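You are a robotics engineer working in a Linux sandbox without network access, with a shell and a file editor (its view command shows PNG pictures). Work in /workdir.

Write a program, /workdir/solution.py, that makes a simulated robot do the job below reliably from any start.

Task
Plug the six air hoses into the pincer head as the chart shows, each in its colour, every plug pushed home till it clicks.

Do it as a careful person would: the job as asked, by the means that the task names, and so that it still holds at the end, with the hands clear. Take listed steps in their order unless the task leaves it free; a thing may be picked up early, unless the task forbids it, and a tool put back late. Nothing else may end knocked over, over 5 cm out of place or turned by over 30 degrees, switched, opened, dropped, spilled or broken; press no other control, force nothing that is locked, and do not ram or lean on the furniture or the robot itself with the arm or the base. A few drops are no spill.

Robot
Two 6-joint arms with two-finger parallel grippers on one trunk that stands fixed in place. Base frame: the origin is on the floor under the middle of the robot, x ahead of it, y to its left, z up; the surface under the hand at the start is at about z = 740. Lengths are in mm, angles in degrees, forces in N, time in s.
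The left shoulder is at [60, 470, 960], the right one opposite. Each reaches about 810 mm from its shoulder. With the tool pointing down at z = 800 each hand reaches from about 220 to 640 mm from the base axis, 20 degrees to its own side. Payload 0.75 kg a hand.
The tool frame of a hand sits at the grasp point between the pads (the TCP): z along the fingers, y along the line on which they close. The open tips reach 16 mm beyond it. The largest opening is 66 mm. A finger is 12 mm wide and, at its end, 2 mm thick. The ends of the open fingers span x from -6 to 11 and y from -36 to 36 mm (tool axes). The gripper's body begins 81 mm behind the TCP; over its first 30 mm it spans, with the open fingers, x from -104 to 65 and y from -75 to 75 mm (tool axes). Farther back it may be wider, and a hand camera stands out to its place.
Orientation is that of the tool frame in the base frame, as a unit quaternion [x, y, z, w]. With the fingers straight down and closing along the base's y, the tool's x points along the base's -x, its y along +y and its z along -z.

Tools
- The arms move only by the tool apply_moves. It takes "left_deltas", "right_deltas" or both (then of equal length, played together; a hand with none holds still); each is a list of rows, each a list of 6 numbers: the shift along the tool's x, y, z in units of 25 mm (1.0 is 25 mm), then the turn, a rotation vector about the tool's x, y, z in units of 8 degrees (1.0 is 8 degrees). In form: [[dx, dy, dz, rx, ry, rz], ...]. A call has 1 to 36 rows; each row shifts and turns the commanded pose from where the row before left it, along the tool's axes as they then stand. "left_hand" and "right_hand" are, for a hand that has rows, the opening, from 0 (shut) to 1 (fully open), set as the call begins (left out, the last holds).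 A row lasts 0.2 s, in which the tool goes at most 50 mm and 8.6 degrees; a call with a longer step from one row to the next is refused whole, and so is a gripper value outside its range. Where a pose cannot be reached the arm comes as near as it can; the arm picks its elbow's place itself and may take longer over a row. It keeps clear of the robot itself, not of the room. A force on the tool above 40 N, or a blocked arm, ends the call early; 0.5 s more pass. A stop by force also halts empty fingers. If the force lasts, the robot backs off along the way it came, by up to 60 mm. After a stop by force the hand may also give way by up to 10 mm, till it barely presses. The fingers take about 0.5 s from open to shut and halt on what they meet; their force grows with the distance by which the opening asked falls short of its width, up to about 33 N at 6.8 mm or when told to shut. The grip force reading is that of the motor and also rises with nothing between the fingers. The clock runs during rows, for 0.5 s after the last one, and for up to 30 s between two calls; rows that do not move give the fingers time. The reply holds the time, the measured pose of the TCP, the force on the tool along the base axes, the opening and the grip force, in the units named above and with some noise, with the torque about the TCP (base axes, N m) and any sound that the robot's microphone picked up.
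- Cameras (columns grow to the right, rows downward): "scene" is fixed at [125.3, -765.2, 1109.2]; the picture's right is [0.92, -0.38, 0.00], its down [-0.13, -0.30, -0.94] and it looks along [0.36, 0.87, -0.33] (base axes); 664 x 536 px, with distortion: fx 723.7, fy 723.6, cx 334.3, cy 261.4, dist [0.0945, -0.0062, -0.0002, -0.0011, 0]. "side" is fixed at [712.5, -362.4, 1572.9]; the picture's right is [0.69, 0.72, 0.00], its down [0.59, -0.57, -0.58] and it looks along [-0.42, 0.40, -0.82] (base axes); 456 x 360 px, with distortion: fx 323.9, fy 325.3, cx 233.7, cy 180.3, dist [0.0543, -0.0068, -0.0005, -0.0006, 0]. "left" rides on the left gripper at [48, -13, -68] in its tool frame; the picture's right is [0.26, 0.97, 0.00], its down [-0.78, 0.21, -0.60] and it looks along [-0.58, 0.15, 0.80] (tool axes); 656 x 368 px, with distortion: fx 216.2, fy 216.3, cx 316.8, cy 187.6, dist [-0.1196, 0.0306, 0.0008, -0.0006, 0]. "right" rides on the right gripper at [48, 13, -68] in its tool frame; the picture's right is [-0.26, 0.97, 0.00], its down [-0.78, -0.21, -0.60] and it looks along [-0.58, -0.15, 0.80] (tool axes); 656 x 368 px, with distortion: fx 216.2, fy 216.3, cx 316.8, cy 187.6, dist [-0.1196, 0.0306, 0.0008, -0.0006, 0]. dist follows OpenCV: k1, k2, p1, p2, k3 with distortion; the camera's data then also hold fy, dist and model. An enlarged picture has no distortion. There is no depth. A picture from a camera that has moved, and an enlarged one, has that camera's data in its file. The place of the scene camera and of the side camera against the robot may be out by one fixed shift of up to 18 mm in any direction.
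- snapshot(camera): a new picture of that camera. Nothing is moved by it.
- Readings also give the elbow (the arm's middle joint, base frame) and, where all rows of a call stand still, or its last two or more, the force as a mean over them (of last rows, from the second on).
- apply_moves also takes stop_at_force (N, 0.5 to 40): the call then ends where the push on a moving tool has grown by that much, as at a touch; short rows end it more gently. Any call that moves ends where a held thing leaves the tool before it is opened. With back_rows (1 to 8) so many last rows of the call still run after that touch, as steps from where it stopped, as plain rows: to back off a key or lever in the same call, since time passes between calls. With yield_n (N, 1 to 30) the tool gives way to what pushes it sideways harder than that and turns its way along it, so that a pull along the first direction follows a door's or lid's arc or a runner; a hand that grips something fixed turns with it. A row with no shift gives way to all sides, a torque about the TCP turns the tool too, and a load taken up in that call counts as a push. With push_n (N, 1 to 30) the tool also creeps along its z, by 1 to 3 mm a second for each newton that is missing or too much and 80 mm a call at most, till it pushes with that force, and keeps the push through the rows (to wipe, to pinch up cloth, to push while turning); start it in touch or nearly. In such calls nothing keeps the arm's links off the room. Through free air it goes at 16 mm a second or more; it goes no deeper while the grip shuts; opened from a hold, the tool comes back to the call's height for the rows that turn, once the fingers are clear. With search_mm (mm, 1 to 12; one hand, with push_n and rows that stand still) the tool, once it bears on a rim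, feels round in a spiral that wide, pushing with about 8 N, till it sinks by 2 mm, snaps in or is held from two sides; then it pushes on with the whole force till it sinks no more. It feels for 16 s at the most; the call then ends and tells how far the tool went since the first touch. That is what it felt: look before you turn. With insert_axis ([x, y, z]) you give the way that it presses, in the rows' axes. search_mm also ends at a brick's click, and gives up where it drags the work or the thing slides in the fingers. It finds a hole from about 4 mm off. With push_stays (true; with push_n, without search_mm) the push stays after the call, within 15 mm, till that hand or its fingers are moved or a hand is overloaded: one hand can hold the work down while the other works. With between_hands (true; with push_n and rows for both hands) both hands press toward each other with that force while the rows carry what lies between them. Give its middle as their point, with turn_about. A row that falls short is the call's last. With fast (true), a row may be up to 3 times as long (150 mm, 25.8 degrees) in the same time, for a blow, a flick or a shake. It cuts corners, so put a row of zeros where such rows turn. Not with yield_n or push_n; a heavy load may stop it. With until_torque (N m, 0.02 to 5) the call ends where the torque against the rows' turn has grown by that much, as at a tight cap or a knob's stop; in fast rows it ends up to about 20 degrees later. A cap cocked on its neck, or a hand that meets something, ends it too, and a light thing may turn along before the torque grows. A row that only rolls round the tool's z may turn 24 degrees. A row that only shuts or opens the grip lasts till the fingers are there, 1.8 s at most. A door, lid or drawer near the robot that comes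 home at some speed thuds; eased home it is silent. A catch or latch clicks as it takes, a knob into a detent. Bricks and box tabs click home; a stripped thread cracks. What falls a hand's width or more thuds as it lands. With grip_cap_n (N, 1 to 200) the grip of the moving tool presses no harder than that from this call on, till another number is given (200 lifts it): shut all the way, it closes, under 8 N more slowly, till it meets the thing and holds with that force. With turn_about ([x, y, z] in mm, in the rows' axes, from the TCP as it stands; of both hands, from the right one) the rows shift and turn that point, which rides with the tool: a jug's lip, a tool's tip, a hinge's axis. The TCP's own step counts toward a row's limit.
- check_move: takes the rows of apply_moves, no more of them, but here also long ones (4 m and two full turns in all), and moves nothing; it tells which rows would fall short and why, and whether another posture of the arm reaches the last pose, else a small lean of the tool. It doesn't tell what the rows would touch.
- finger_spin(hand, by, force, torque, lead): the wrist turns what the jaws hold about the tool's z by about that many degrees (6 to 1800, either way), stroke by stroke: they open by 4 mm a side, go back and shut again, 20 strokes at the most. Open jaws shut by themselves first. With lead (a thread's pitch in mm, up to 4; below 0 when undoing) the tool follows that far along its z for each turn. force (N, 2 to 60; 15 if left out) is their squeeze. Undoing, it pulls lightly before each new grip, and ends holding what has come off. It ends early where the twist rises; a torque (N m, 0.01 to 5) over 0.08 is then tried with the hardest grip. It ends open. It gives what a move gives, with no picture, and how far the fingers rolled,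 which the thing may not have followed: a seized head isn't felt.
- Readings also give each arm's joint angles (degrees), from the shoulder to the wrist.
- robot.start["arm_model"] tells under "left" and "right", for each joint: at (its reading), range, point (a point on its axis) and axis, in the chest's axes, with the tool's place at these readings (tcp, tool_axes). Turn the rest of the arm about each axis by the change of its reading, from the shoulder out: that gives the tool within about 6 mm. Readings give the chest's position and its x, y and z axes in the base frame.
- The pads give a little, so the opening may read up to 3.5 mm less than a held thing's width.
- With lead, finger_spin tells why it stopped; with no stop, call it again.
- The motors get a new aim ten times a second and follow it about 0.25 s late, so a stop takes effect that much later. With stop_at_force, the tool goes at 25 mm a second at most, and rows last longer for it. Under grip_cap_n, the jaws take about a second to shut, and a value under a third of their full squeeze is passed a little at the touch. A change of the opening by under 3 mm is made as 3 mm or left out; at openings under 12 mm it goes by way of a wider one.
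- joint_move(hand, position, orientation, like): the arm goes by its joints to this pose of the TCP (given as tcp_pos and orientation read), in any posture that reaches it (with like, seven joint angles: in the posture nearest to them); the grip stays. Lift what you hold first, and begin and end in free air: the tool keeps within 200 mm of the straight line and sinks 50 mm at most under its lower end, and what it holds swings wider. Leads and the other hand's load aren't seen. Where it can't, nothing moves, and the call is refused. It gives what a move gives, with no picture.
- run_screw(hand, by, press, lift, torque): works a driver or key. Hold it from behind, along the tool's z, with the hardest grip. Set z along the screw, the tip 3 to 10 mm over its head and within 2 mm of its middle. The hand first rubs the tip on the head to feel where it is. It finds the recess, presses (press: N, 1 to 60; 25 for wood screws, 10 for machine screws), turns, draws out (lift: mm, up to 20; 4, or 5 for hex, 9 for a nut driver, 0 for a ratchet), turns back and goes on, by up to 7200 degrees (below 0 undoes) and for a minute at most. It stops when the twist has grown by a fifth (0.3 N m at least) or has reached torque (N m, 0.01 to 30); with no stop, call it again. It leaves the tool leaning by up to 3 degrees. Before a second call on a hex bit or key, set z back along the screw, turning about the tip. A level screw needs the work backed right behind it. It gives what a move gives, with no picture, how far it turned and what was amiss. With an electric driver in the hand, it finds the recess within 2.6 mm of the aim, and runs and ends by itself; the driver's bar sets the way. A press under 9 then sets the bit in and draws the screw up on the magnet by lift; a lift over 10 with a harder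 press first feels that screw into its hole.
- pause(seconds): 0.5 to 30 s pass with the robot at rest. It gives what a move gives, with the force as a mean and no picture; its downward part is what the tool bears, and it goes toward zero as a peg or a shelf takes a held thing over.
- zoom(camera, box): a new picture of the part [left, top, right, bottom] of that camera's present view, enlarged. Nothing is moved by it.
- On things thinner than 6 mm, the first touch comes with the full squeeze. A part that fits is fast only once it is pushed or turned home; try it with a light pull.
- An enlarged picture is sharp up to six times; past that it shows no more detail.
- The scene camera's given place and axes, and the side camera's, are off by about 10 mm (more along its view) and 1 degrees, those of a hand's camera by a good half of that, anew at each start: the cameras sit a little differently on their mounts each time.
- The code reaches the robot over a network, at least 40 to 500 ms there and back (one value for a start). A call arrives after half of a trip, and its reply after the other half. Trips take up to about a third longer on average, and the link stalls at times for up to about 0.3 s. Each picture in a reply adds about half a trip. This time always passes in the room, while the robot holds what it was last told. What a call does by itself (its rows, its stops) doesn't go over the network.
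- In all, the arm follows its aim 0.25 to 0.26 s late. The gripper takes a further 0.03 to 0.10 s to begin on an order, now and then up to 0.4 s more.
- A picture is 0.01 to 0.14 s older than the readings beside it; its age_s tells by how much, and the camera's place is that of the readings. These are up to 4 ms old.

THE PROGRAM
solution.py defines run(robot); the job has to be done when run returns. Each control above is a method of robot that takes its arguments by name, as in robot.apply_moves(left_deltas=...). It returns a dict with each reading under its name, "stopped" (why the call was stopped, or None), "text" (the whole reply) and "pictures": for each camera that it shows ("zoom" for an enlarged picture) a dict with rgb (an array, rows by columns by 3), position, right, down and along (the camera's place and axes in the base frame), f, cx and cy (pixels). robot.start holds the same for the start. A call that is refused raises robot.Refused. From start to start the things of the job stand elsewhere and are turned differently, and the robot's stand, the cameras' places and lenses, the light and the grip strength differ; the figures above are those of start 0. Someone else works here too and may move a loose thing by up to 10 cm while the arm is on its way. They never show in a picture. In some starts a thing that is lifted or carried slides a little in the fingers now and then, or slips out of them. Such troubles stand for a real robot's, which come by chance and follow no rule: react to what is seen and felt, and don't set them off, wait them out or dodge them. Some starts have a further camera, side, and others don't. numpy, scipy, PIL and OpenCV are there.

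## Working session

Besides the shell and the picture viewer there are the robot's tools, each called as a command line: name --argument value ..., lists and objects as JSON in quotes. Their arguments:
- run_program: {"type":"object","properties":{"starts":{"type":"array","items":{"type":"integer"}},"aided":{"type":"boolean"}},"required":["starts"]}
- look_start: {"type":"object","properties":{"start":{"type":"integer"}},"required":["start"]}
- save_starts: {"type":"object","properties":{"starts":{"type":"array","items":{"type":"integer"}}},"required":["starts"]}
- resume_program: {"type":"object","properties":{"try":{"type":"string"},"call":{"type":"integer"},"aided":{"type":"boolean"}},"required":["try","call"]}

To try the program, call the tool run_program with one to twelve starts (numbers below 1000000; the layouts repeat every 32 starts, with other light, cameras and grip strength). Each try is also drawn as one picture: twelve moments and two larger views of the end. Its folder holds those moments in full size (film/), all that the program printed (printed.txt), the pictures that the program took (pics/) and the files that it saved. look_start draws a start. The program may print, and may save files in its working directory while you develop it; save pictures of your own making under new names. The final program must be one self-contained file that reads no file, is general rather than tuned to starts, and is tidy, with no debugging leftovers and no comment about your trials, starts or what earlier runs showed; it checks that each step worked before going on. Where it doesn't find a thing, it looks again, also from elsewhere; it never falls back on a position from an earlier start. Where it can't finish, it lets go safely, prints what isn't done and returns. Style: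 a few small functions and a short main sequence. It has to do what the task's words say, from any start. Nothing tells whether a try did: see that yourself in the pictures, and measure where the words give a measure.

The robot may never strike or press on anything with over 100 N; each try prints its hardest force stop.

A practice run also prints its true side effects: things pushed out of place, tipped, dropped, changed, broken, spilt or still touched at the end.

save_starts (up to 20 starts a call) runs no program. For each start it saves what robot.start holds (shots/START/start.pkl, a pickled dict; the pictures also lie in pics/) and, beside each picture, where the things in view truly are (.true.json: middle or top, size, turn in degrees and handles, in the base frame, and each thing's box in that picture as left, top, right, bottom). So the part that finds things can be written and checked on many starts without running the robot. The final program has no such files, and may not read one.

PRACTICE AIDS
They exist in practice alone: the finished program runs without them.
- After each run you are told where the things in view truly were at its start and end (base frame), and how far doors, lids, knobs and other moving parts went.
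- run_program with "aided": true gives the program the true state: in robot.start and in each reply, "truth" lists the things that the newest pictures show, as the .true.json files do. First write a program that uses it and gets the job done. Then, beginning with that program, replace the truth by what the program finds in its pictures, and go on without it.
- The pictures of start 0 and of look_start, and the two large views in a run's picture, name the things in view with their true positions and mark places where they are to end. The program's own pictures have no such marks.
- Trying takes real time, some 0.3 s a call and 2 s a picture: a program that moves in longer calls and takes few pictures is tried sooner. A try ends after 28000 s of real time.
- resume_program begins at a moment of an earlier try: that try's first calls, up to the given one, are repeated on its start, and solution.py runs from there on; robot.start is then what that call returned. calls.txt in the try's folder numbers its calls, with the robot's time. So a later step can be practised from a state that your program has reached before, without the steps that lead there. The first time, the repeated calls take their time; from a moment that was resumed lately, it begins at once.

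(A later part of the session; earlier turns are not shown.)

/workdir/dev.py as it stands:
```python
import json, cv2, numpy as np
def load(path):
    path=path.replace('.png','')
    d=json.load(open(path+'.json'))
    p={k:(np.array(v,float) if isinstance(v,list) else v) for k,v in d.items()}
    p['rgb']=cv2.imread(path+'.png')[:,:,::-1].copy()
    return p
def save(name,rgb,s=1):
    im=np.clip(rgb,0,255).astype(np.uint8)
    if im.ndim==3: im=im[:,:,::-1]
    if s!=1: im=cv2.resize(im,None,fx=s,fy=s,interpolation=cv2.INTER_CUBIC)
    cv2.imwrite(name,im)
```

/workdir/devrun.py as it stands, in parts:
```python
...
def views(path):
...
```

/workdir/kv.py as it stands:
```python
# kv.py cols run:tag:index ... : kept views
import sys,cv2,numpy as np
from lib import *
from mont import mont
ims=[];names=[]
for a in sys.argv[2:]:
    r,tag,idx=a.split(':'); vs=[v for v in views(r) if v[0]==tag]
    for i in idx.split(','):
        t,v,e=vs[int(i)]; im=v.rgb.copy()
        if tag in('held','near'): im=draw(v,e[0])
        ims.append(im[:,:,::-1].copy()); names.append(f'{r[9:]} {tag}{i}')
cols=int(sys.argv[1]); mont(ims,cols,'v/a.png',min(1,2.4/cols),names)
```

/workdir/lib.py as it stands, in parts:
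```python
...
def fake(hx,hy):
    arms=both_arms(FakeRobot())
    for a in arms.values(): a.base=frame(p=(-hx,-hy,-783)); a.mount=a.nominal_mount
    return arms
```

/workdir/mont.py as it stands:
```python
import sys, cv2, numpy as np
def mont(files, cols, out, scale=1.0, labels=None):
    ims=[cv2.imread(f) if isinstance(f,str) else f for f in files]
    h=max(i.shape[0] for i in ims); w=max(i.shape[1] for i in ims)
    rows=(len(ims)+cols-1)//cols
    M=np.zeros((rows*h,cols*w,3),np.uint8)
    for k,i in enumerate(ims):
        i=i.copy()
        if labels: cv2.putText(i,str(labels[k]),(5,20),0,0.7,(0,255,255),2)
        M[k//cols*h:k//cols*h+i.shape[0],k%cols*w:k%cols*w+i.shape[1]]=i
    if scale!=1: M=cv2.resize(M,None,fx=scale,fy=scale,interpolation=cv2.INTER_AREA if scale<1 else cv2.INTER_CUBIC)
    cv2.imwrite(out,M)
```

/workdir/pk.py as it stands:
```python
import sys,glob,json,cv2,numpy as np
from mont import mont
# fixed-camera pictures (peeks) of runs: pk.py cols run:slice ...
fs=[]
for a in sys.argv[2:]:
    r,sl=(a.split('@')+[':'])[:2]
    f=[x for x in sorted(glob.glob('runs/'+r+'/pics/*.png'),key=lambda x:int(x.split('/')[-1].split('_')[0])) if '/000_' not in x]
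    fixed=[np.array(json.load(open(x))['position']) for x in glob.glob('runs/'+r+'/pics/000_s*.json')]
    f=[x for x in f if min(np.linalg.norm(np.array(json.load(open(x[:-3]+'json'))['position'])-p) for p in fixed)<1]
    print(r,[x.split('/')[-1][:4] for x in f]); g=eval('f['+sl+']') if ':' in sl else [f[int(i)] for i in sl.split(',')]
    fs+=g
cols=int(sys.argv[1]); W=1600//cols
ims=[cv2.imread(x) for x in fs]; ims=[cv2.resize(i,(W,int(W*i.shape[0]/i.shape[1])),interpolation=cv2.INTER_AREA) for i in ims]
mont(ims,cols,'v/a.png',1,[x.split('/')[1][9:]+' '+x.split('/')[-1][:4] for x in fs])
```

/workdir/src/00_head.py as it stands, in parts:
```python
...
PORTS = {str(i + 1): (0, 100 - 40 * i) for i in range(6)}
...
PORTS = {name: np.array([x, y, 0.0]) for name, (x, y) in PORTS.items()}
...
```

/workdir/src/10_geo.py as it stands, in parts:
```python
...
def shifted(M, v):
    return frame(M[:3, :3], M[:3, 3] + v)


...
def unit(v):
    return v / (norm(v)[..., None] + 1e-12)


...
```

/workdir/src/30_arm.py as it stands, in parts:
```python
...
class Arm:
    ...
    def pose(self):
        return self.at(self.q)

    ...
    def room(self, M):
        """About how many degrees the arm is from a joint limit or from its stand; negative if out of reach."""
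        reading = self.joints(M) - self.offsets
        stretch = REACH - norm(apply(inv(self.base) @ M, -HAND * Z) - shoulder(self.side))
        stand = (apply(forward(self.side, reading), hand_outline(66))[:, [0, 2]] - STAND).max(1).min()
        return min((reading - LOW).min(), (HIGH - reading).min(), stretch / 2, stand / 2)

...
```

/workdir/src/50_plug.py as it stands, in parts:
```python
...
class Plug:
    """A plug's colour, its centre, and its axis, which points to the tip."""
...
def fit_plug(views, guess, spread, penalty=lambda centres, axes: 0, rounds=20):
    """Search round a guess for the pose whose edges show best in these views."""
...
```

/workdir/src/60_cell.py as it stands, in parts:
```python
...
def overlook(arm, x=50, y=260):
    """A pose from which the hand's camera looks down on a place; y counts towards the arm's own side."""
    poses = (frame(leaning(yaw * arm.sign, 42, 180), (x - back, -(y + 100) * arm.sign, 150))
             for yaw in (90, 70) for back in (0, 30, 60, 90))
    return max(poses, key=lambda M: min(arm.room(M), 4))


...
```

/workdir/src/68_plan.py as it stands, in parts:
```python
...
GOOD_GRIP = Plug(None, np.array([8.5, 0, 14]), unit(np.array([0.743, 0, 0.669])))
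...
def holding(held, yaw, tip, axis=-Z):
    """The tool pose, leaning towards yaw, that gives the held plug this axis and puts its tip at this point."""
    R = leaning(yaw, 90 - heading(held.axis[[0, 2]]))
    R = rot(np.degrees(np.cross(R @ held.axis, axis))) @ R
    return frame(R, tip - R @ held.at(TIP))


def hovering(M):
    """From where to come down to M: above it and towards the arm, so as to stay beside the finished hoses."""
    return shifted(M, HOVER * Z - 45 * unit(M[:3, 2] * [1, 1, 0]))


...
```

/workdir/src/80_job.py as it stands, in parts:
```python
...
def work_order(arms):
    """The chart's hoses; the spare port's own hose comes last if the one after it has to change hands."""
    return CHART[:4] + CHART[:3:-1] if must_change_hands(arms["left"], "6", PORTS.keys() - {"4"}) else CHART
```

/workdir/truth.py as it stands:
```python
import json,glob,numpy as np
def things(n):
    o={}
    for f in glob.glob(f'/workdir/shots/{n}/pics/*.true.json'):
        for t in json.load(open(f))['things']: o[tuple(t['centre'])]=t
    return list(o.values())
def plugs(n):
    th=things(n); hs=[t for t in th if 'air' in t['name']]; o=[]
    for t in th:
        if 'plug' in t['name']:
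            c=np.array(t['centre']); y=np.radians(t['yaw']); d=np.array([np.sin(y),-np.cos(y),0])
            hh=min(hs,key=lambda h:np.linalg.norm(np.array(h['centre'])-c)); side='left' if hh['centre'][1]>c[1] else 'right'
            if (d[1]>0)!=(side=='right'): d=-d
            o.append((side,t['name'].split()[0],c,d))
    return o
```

View /workdir/v/a.png

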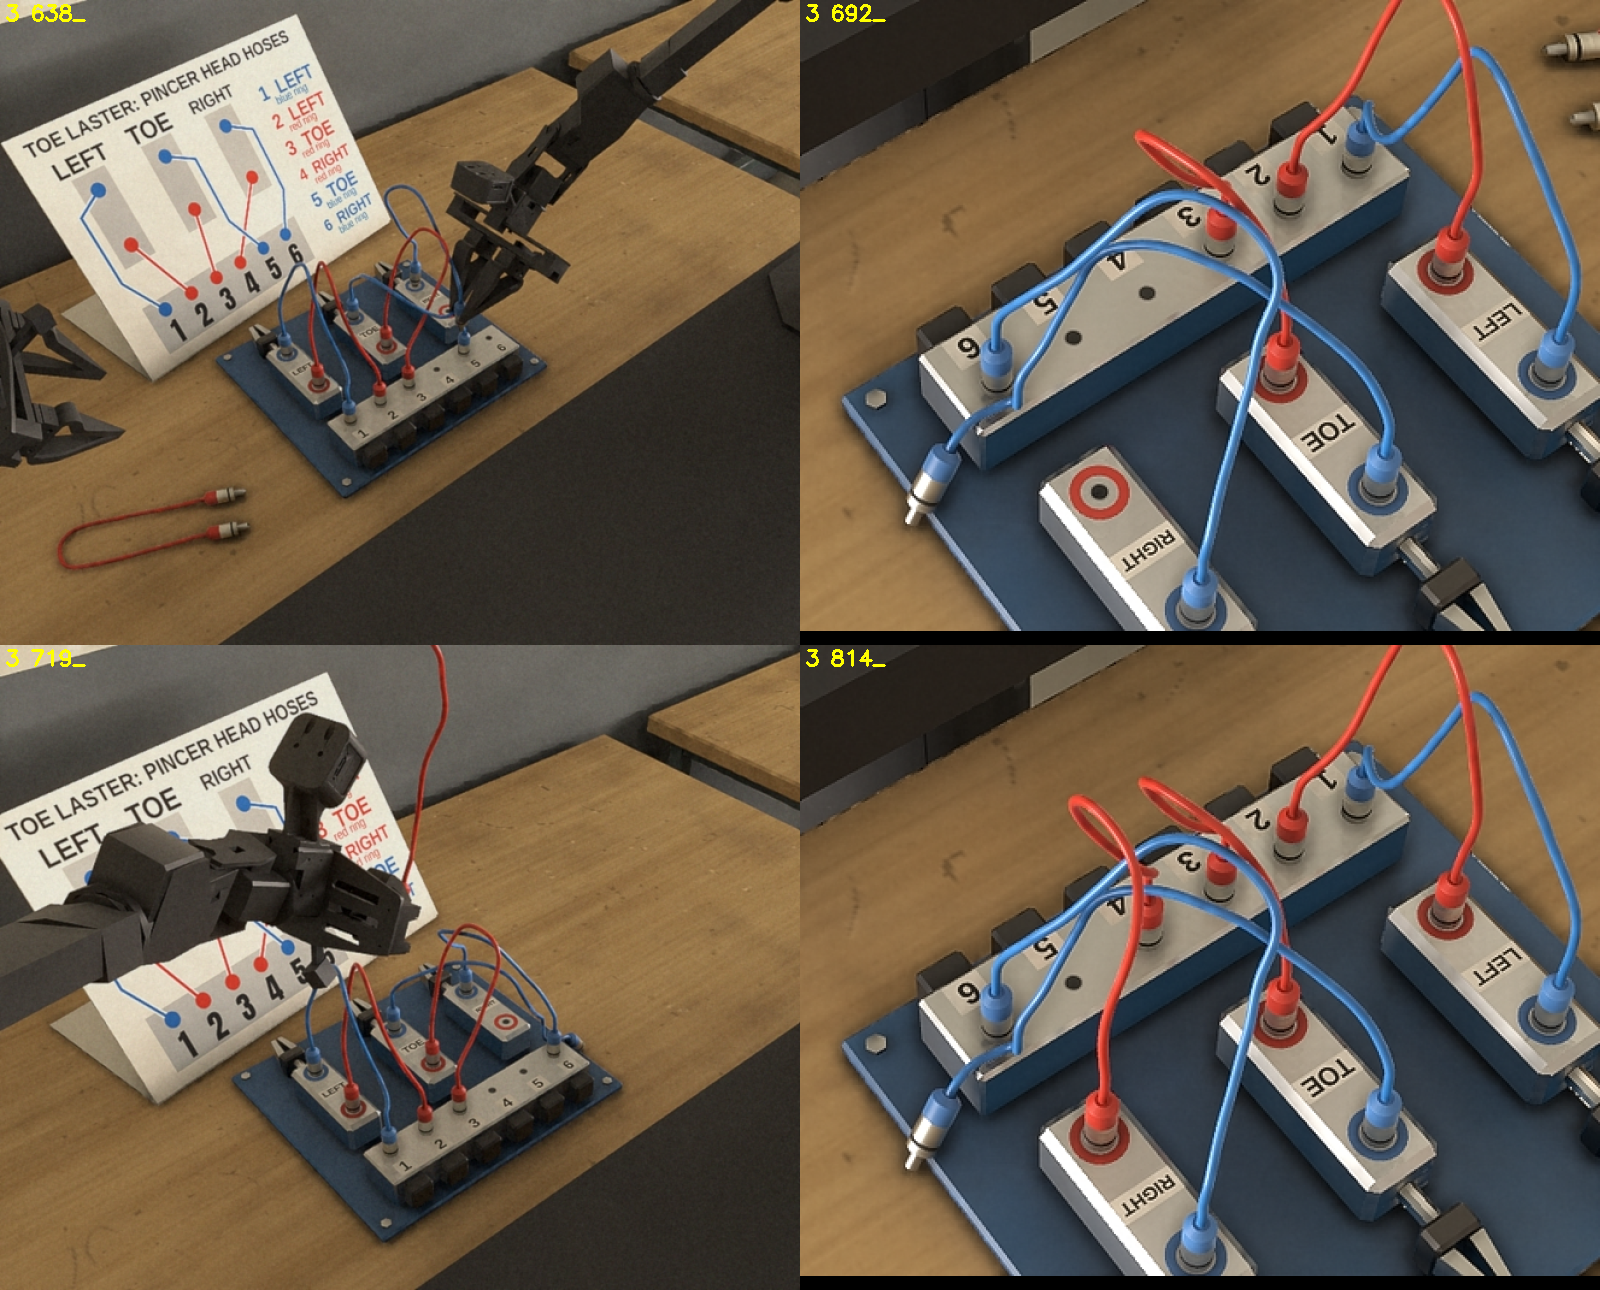

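```bash
cd /workdir && python3 pk.py 4 $(for s in 1 13 14 15 17 18 2 21 3 31 4 5; do echo 043_start$s@-1; done) >/dev/null
```

```text
(no output)
```

View /workdir/v/a.png

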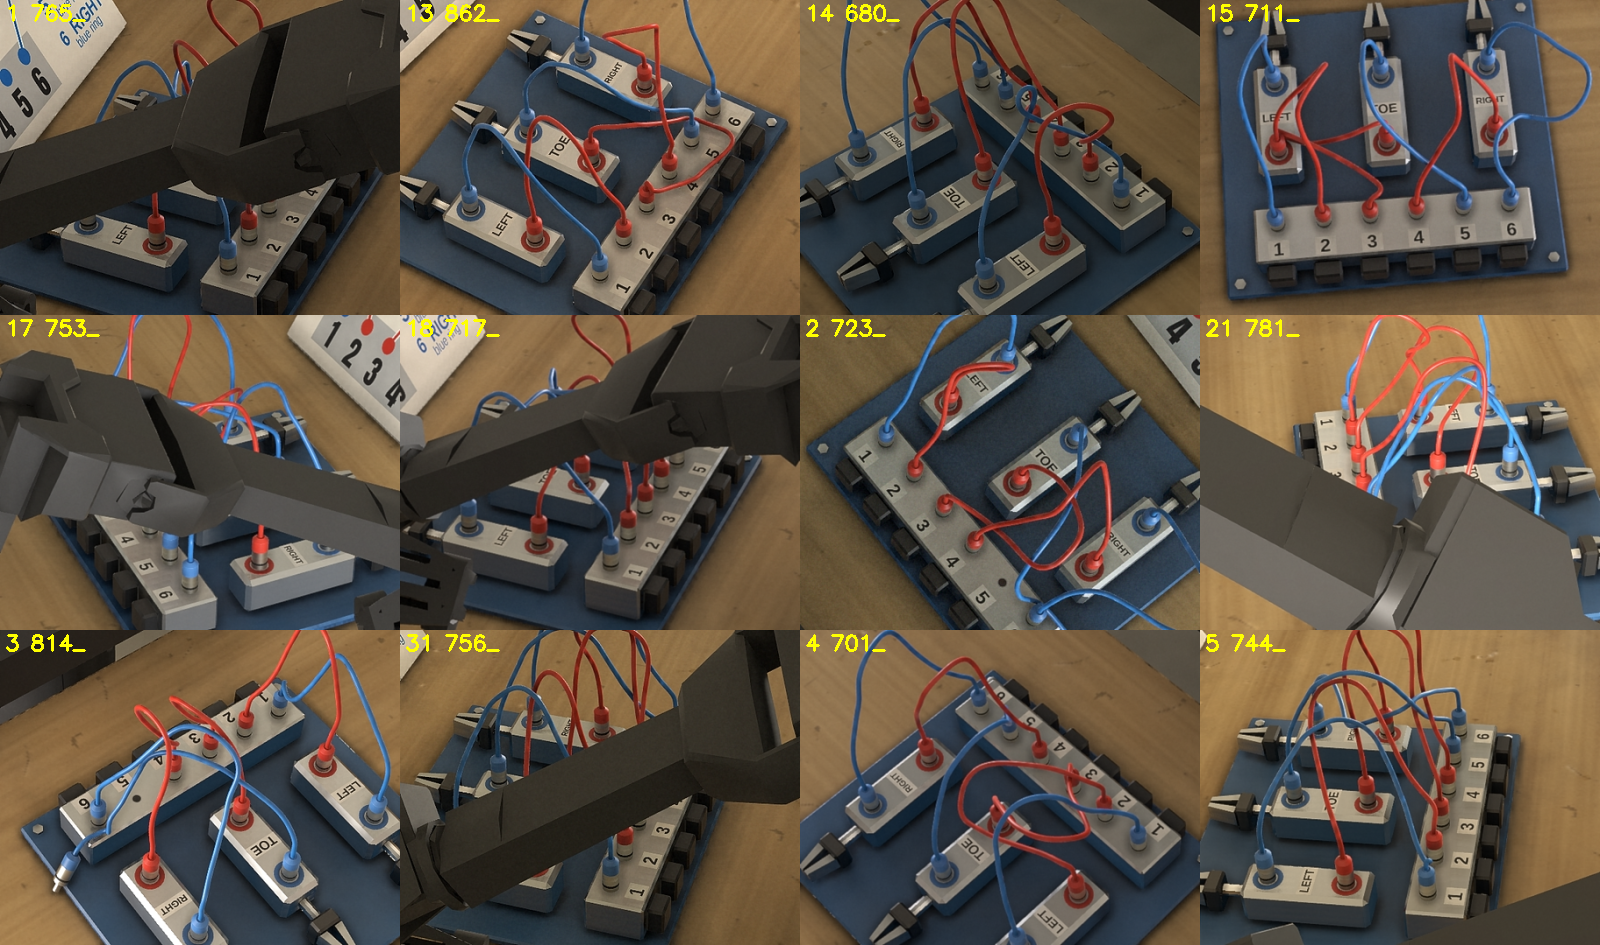

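```bash
cd /workdir && for d in runs/043*; do echo -n "${d:14}: "; grep -h -E '^PORT|^HOSE' $d/log.txt | awk '/^HOSE/{printf "| "; next} {n=NF; p=($2 ~ /^[0-9]/)?$2:substr($2,1,1) substr($3,1,1); s=p ":" substr($(n-3),1,1) $(n-2); if (s!=last) printf "%s ", s; last=s}'; echo; done; cat plan_test.py; cat lib.py
```

```text
1: | Tr:l-70 3:r40 3:l-80 Tr:l-100 | Tb:l-80 5:r80 Tb:l-80 | Lr:l-70 4:r20 4:l0 2:l-70 Lr:l-70 | Lb:l-90 4:r20 4:l10 1:l-70 Lb:l-90 | Rr:r70 4:l0 4:l10 Rr:r80 | Rb:r70 6:l10 6:r80 Rb:r70 
13: | Tr:r80 3:l-90 Tr:r80 | Tb:l-80 5:r90 Tb:l-80 | Lr:l-80 2:r10 2:l-70 Lr:l-80 | Lb:l-90 1:r20 1:l-80 Lb:l-90 | Rr:r80 4:l0 4:r20 Rr:r80 | Rb:r90 6:l-20 6:r80 Rb:r90 
14: | Tr:r80 3:l-80 Tr:r80 | Tb:l-80 5:r90 Tb:l-80 | Lr:l-80 2:r10 2:l-70 Lr:l-80 | Lb:l-90 1:r20 1:l-80 Lb:l-90 | Rr:r80 4:l0 4:r20 Rr:r80 | Rb:r90 6:l-20 6:r80 Rb:r90 
15: | Tr:r80 3:l-90 Tr:r90 | Tb:l-70 5:r100 Tb:r100 | Lr:l-90 2:r-10 2:l-40 Lr:l-90 | Lb:l-90 1:r-10 1:l-90 Lb:l-90 | Rb:r70 4:l-20 4:r20 6:r100 Rb:r80 | Rr:r90 4:l-20 4:r0 Rr:r90 
17: | Tr:r80 3:l-80 Tr:r80 | Tb:r80 5:l-40 5:r80 Tb:r80 | Lr:l-80 2:r0 2:l-80 Lr:l-80 | Lb:l-70 1:r10 1:l-80 Lb:l-70 | Rb:r70 4:l-20 4:r10 6:r80 Rb:r70 | Rr:r90 4:l-20 4:r0 Rr:r90 
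18: | Tr:l-80 3:r20 3:l-90 Tr:r80 | Tb:l-80 5:r90 Tb:l-80 | Lr:l-80 2:r10 2:l-70 Lr:l-80 | Lb:l-90 1:r20 1:l-80 Lb:l-90 | Rr:r80 4:l0 4:r20 Rr:r80 | Rb:r90 6:l-20 6:r80 Rb:r90 
2: | Tr:r90 3:l-90 Tr:r90 | Tb:l-70 5:r110 Tb:r100 | Lr:l-90 2:r-10 2:l-40 Lr:l-90 | Lb:l-90 1:r-10 1:l-90 Lb:l-90 | Rb:r80 4:l-20 4:r90 6:r110 Rb:r80 | Rr:r90 4:l-20 Rr:r90 
21: | Tr:r80 3:l-30 3:r-10 Tr:r90 | Tb:r90 4:l-30 4:r80 5:r90 Tb:r90 | Lr:l-80 2:r-10 2:l-30 Lr:l-80 | Lb:l-80 1:r-10 1:l-90 Lb:l-80 | Rb:r70 4:l-30 4:r20 6:r90 Rb:r80 | Rr:r90 4:l-30 4:r0 Rr:r90 
3: | Tr:r90 3:l-90 Tr:r90 | Tb:l-80 5:r90 Tb:r100 | Lr:l-90 4:r90 4:l-20 2:l-80 Lr:l-90 | Lb:l-90 4:r90 4:l0 1:l-90 Lb:l-90 | Rb:r80 4:l0 4:r90 6:r100 Rb:r80 | Rr:r90 4:l0 Rr:r90 
31: | Tr:r70 3:l-80 Tr:l-110 | Tb:l-90 5:r90 Tb:l-90 | Lr:l-80 4:r20 4:l-20 2:l-70 Lr:l-80 | Lb:l-90 4:r20 4:l10 1:l-90 Lb:l-90 | Rr:r80 4:l10 Rr:r80 | Rb:r80 6:l10 6:r90 Rb:r80 
4: | Tr:l-80 3:r30 3:l-80 Tr:r80 | Tb:l-90 5:r90 Tb:l-90 | Lr:l-80 2:r20 2:l-70 Lr:l-80 | Lb:l-90 4:r10 4:l0 1:l-80 Lb:l-90 | Rr:r80 4:l0 4:r20 Rr:r90 | Rb:r90 6:l0 6:r90 Rb:r90 
5: | Tr:r70 3:l-80 Tr:r70 | Tb:l-70 5:r80 Tb:l-70 | Lr:l-70 4:r10 4:l-20 2:l-70 Lr:l-70 | Lb:l-80 4:r20 4:l0 1:l-70 Lb:l-80 | Rr:r70 4:l0 4:r20 Rr:r80 | Rb:r70 6:l-10 6:r80 Rb:r70 
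from lib import *
import truth,time
H=pickle.load(open('heads.pkl','rb'))
for n in range(32):
    _,hx,hy=np.ravel(H[n])[:3]; arms=fake(hx,hy); t=time.time()
    P=[Plug(c,p-[hx,hy,783],d,0.55) for s,c,p,d in truth.plugs(n)]
    c=max((np.array(t['centre']) for t in truth.things(n) if 'blue air' in t['name'] and t['centre'][1]<hy),key=lambda c:c[0])
    P+=[Plug('blue',np.array([c[0]+dx-hx,c[1]+95-hy,-36.2]),Y,0.55) for dx in (-22,22)]
    hoses=work_order(arms); out=[]
    for i,h in enumerate(hoses):
        ps=[p for p in P if p.colour==colour_of(h)]
        ch=choose(arms,ps,hoses[i:])
        if not ch: out.append('NONE'); continue
        arm,plug,style,ports=ch
        g=next(g for g in pair_up(ps) if any(p is plug for p,_ in g)); side=next(s for p,s in g if p is plug)
        P=[p for p in P if not any(p is q for q,_ in g)]
        rowarm=arm if ports[0].isdigit() else arm.other
        ringc=best_yaw(rowarm.other,h[1]); arm.plugged[h[1]]=True
        rel=SPARE not in arm.plugged and h[0]!=SPARE and must_change_hands(rowarm,h[0])
        rowc=best_yaw(rowarm,SPARE if rel else h[0]); arm.plugged[h[0]]=True
        nat=side*arm.sign*(1 if ports[0].isdigit() else -1)
        out.append('%s%s%s%s%s%s %.0f/%.0f'%(h[0],arm.side[0],'F' if ports[0].isdigit() else 'N','' if style==(42,0) else '%d,%d'%style,{1:'',0:'?',-1:'!'}[nat],'R' if rel else '',ringc[0],rowc[0]))
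    print(n,int(hx),int(hy),len(truth.plugs(n)),' | '.join(out),'%.0fs'%(time.time()-t))
import glob,os
exec(''.join(open(f).read() for f in sorted(glob.glob('/workdir/src/[0-8]*.py'))).replace("open('log.txt', 'a')","open('/dev/null','w')")+open('/workdir/devrun.py').read())
from dev import load,save


class FakeRobot:
    def __init__(s,n=0): s.start=pickle.load(open(f'/workdir/shots/{n}/start.pkl','rb'))
def fake(hx,hy):
    arms=both_arms(FakeRobot())
    for a in arms.values(): a.base=frame(p=(-hx,-hy,-783)); a.mount=a.nominal_mount
    return arms
```

```bash
cd /workdir && cat > t3.py <<'E'
from lib import *
H=pickle.load(open('heads.pkl','rb'))
def rooms(arm,port,hover=True):
    out=[]
    for yaw in range(-40*arm.sign,141*arm.sign,10*arm.sign):
        M=holding(GOOD_GRIP,yaw,PORTS[port]-13*Z)
        r=min(arm.room(M),arm.room(hovering(M)) if hover else arm.room(shifted(M,50*Z)),arm.room(shifted(M,-70*Z))+3)
        out.append('#' if r>6 else '+' if r>2 else '-' if r>0 else '.')
    return ''.join(out)
print('            yaw -40..140')
for n in sorted(range(32),key=lambda n:np.ravel(H[n])[1]):
    _,hx,hy=np.ravel(H[n])[:3]; arms=fake(hx,hy); L,R=arms['left'],arms['right']
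    o=work_order(arms)
    print('%2d %d %4d'%(n,hx,hy),'relay6' if o[-1][0]=='4' else '      ','R4',rooms(R,'4'),rooms(R,'4',False),'L6',rooms(L,'6'),'L5',rooms(L,'5'),'R3',rooms(R,'3',False))
E
python3 t3.py
```

```text
            yaw -40..140
15 321 -117 relay6 R4 #++-+-+-....+###### #++-+-+-....+###### L6 ................... L5 ........-++.#+..... R3 #++-+-++-..-#######
20 336   36        R4 ..+++++##-.-######+ ..+++++##...######+ L6 ....+++##-..+####+. L5 ..+++++##-..######+ R3 ...-+++##-..+####+.
 3 338  -50 relay6 R4 ##+++++#+..+####### ##+++++#+..+####### L6 .......+##..+#+.... L5 .....-+##+..+###-.. R3 +#+++++##..-#######
 6 338  -50 relay6 R4 ##+++++#+..+####### ##+++++#+..+####### L6 .......+##..+#+.... L5 .....-+##+..+###-.. R3 +#+++++##..-#######
 7 339   72        R4 ...++++##-..+####+. ...++++##-..+####+. L6 ..-++++##-..######+ L5 .++++++##..+####### R3 .....++##-..+###+..
 2 342 -129 relay6 R4 ###+#+#....-####### ###+#+#....-####### L6 ................... L5 .........-++-...... R3 ###+#+##...+#######
 0 344   47        R4 ..-######...######+ ..-######...######+ L6 ...+#####...#####+. L5 ..+######-.-######+ R3 ....+####...+####-.
12 351   54        R4 ...######...######. ...######...######. L6 ...+#####...#####+. L5 ..#######-.-######+ R3 ....+####...+###+..
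16 354  111        R4 .....+###-..+###-.. .....+###-..+###-.. L6 .+#######..+####### L5 #########..######## R3 ......-##+..##+....
10 357  -30 relay6 R4 #########..######## ########+..+####### L6 ......-##+..##+.... L5 .....+###-..####-.. R3 .+######+..-######+
23 357  105        R4 .....####...####+.. .....####...####+.. L6 .+#######..+######+ L5 +########..######## R3 ......+##+..###-...
21 371 -111 relay6 R4 #######+...######## #######+...######## L6 ................... L5 .........+++-...... R3 ########-.-########
31 372   84        R4 ....+####...####+.. ....+####...####+.. L6 ..+#####+..-#####+. L5 .+######+..+######+ R3 .....-###-..###+...
11 381  -60 relay6 R4 ########-.-######## ########-.-######## L6 ........-+-++...... L5 ......+##+..##+.... R3 -#######-..+#######
 4 384   60        R4 ...+####+..-####+.. ...+####+..-####+.. L6 ...+####+..-####+.. L5 ..+#####+..+#####+. R3 .....+###...###+...
13 387    6        R4 .-######+..+######- .-######+..+######- L6 .....+###...###+... L5 ....+###+...####+.. R3 ...+####+..-#####-.
25 387  -39 relay6 R4 +#######+..######## +#######-..######## L6 .......-++.-#+..... L5 .....-###...###-... R3 .+######+..+######-
27 390   -3        R4 .+######+..+######- .+######-..+######- L6 ......+##-.-##+.... L5 ....+####...####-.. R3 ..-#####+..+#####+.
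30 390  -57 relay6 R4 ########-.-######## ########-.-######## L6 ........-++++...... L5 ......+##-.-##+.... R3 -#######-..+######+
19 393   -9        R4 .+######+..#######+ .+######-..+######+ L6 ......+##-.-##+.... L5 ....-####...###+... R3 ..+#####+..+#####+.
 8 396    6        R4 .-######+..+#####+. .-######-..+#####+. L6 .....-###..-##+-... L5 ....+###+..-####-.. R3 ...+####+..-####+..
18 400    0        R4 .+######+..+#####+. .+######-..+#####+. L6 ......+##..-##+.... L5 ....+###+..-###+... R3 ...+####+..+#####..
24 408   15        R4 ..+#####-..+#####+. ..+#####-..+#####+. L6 .....+###..-##+.... L5 ....+###+..-####-.. R3 ...-####+..+####+..
26 408  -24 relay6 R4 .#######+.-#######- -#######...#######- L6 .......+#+.+#+..... L5 .....+###..-##+-... R3 ..+#####-..+#####-.
14 411   -6        R4 .+######-..######+. .+######...######+. L6 ......+##-.+##-.... L5 ....-###+..-###+... R3 ...#####-..+####+..
17 420  -50 relay6 R4 +#######..+#######+ +#######..-#######+ L6 .........-+-....... L5 ......-+#-.+#+..... R3 .+######...######+.
22 429   96        R4 .....+##+..+##+.... .....+##+..+##+.... L6 ..-#####-..+####+.. L5 .+######..-######+. R3 .......+#-.++-.....
 5 435   63        R4 ....+###+..+###+... ....+###+..+###+... L6 ....+###-..+###+... L5 ..-#####...#####+.. R3 .....-+##..+##-....
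 1 438  100        R4 .....-+##..+##-.... .....-+##..+##-.... L6 ..-#####...#####+.. L5 .+######..-######-. R3 .......-++-++......
 9 438  -50 relay6 R4 +#######..+######+. +######+..-######+. L6 ..........-........ L5 .......+#-.#+-..... R3 .-######...######..
28 438  100        R4 .....-+##..+##-.... .....-+##..+##-.... L6 ..-#####...#####+.. L5 .+######..-######-. R3 .......-++-++......
29 447   33        R4 ...+####...####+... ...+####...####+... L6 .....+##+..+##+.... L5 ....####-..+###+... R3 ....-+##+..+##+....
```

```bash
cd /workdir && python3 kv.py 3 043_start13:above:5,6,7 043_start13:stands:5,6,7
```

```text
(no output)
```

View /workdir/v/a.png

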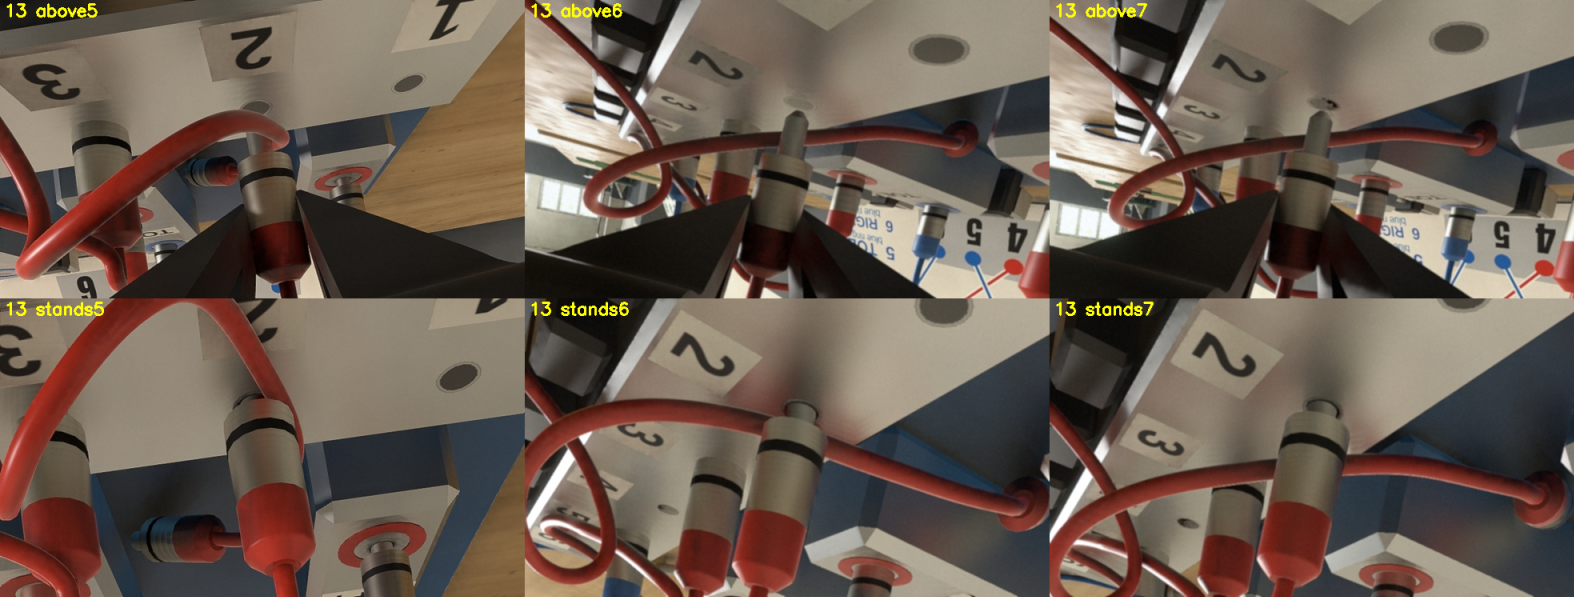

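```bash
cd /workdir && cp -r src old/src_043 && cat > t4.py <<'E'
from lib import *
# score of a standing plug where there is none: use the 'stands' views, shifted to an empty neighbour / other colour
out=[]
for run in ('043_start13','043_start21','043_start4','043_start2'):
    vs=[v for v in views(run) if v[0]=='stands']
    for t,v,e in vs[:8]:
        p=e[0]; right=unit(v.pose[:3,0]*[1,1,0])
        out.append([fit_plug([v],Plug(p.colour,p.centre+d*right,-Z),(1,.02),rounds=10).score for d in (0,-20,20)])
out=np.array(out); np.set_printoptions(precision=2); print(out.T)
H=pickle.load(open('heads.pkl','rb'))
for up in (60,90):
  for y in (0,30,60):
    r=[]
    for n in range(32):
        _,hx,hy=np.ravel(H[n])[:3]; arms=fake(hx,hy)
        r.append([a.room(shifted(overlook(a,60,y),up*Z)) for a in arms.values()])
    print(up,y,np.min(r,0),np.median(r,0))
E
python3 t4.py
```

```text
[[0.62 0.58 0.46 0.61 0.57 0.61 0.59 0.57 0.57 0.49 0.45 0.4  0.62 0.54 0.58 0.47 0.63 0.61 0.52 0.59 0.64 0.6  0.55 0.51 0.64 0.66 0.5  0.62 0.58 0.6  0.5  0.54]
 [0.07 0.14 0.13 0.13 0.1  0.04 0.16 0.14 0.09 0.01 0.12 0.08 0.1  0.14 0.02 0.12 0.11 0.12 0.1  0.12 0.12 0.08 0.09 0.02 0.09 0.09 0.17 0.08 0.08 0.03 0.12 0.08]
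 [0.16 0.08 0.11 0.15 0.1  0.11 0.15 0.17 0.09 0.09 0.1  0.07 0.14 0.09 0.08 0.09 0.1  0.02 0.08 0.14 0.09 0.06 0.09 0.11 0.11 0.08 0.12 0.16 0.13 0.08 0.07 0.08]]
60 0 [21.07  7.35] [44.06 43.6 ]
60 30 [28.52 15.77] [46.06 45.74]
60 60 [35.32 23.62] [48.05 48.1 ]
90 0 [15.8   2.33] [43.66 44.03]
90 30 [23.11 10.6 ] [47.55 47.53]
90 60 [29.77 18.3 ] [49.14 49.11]
```

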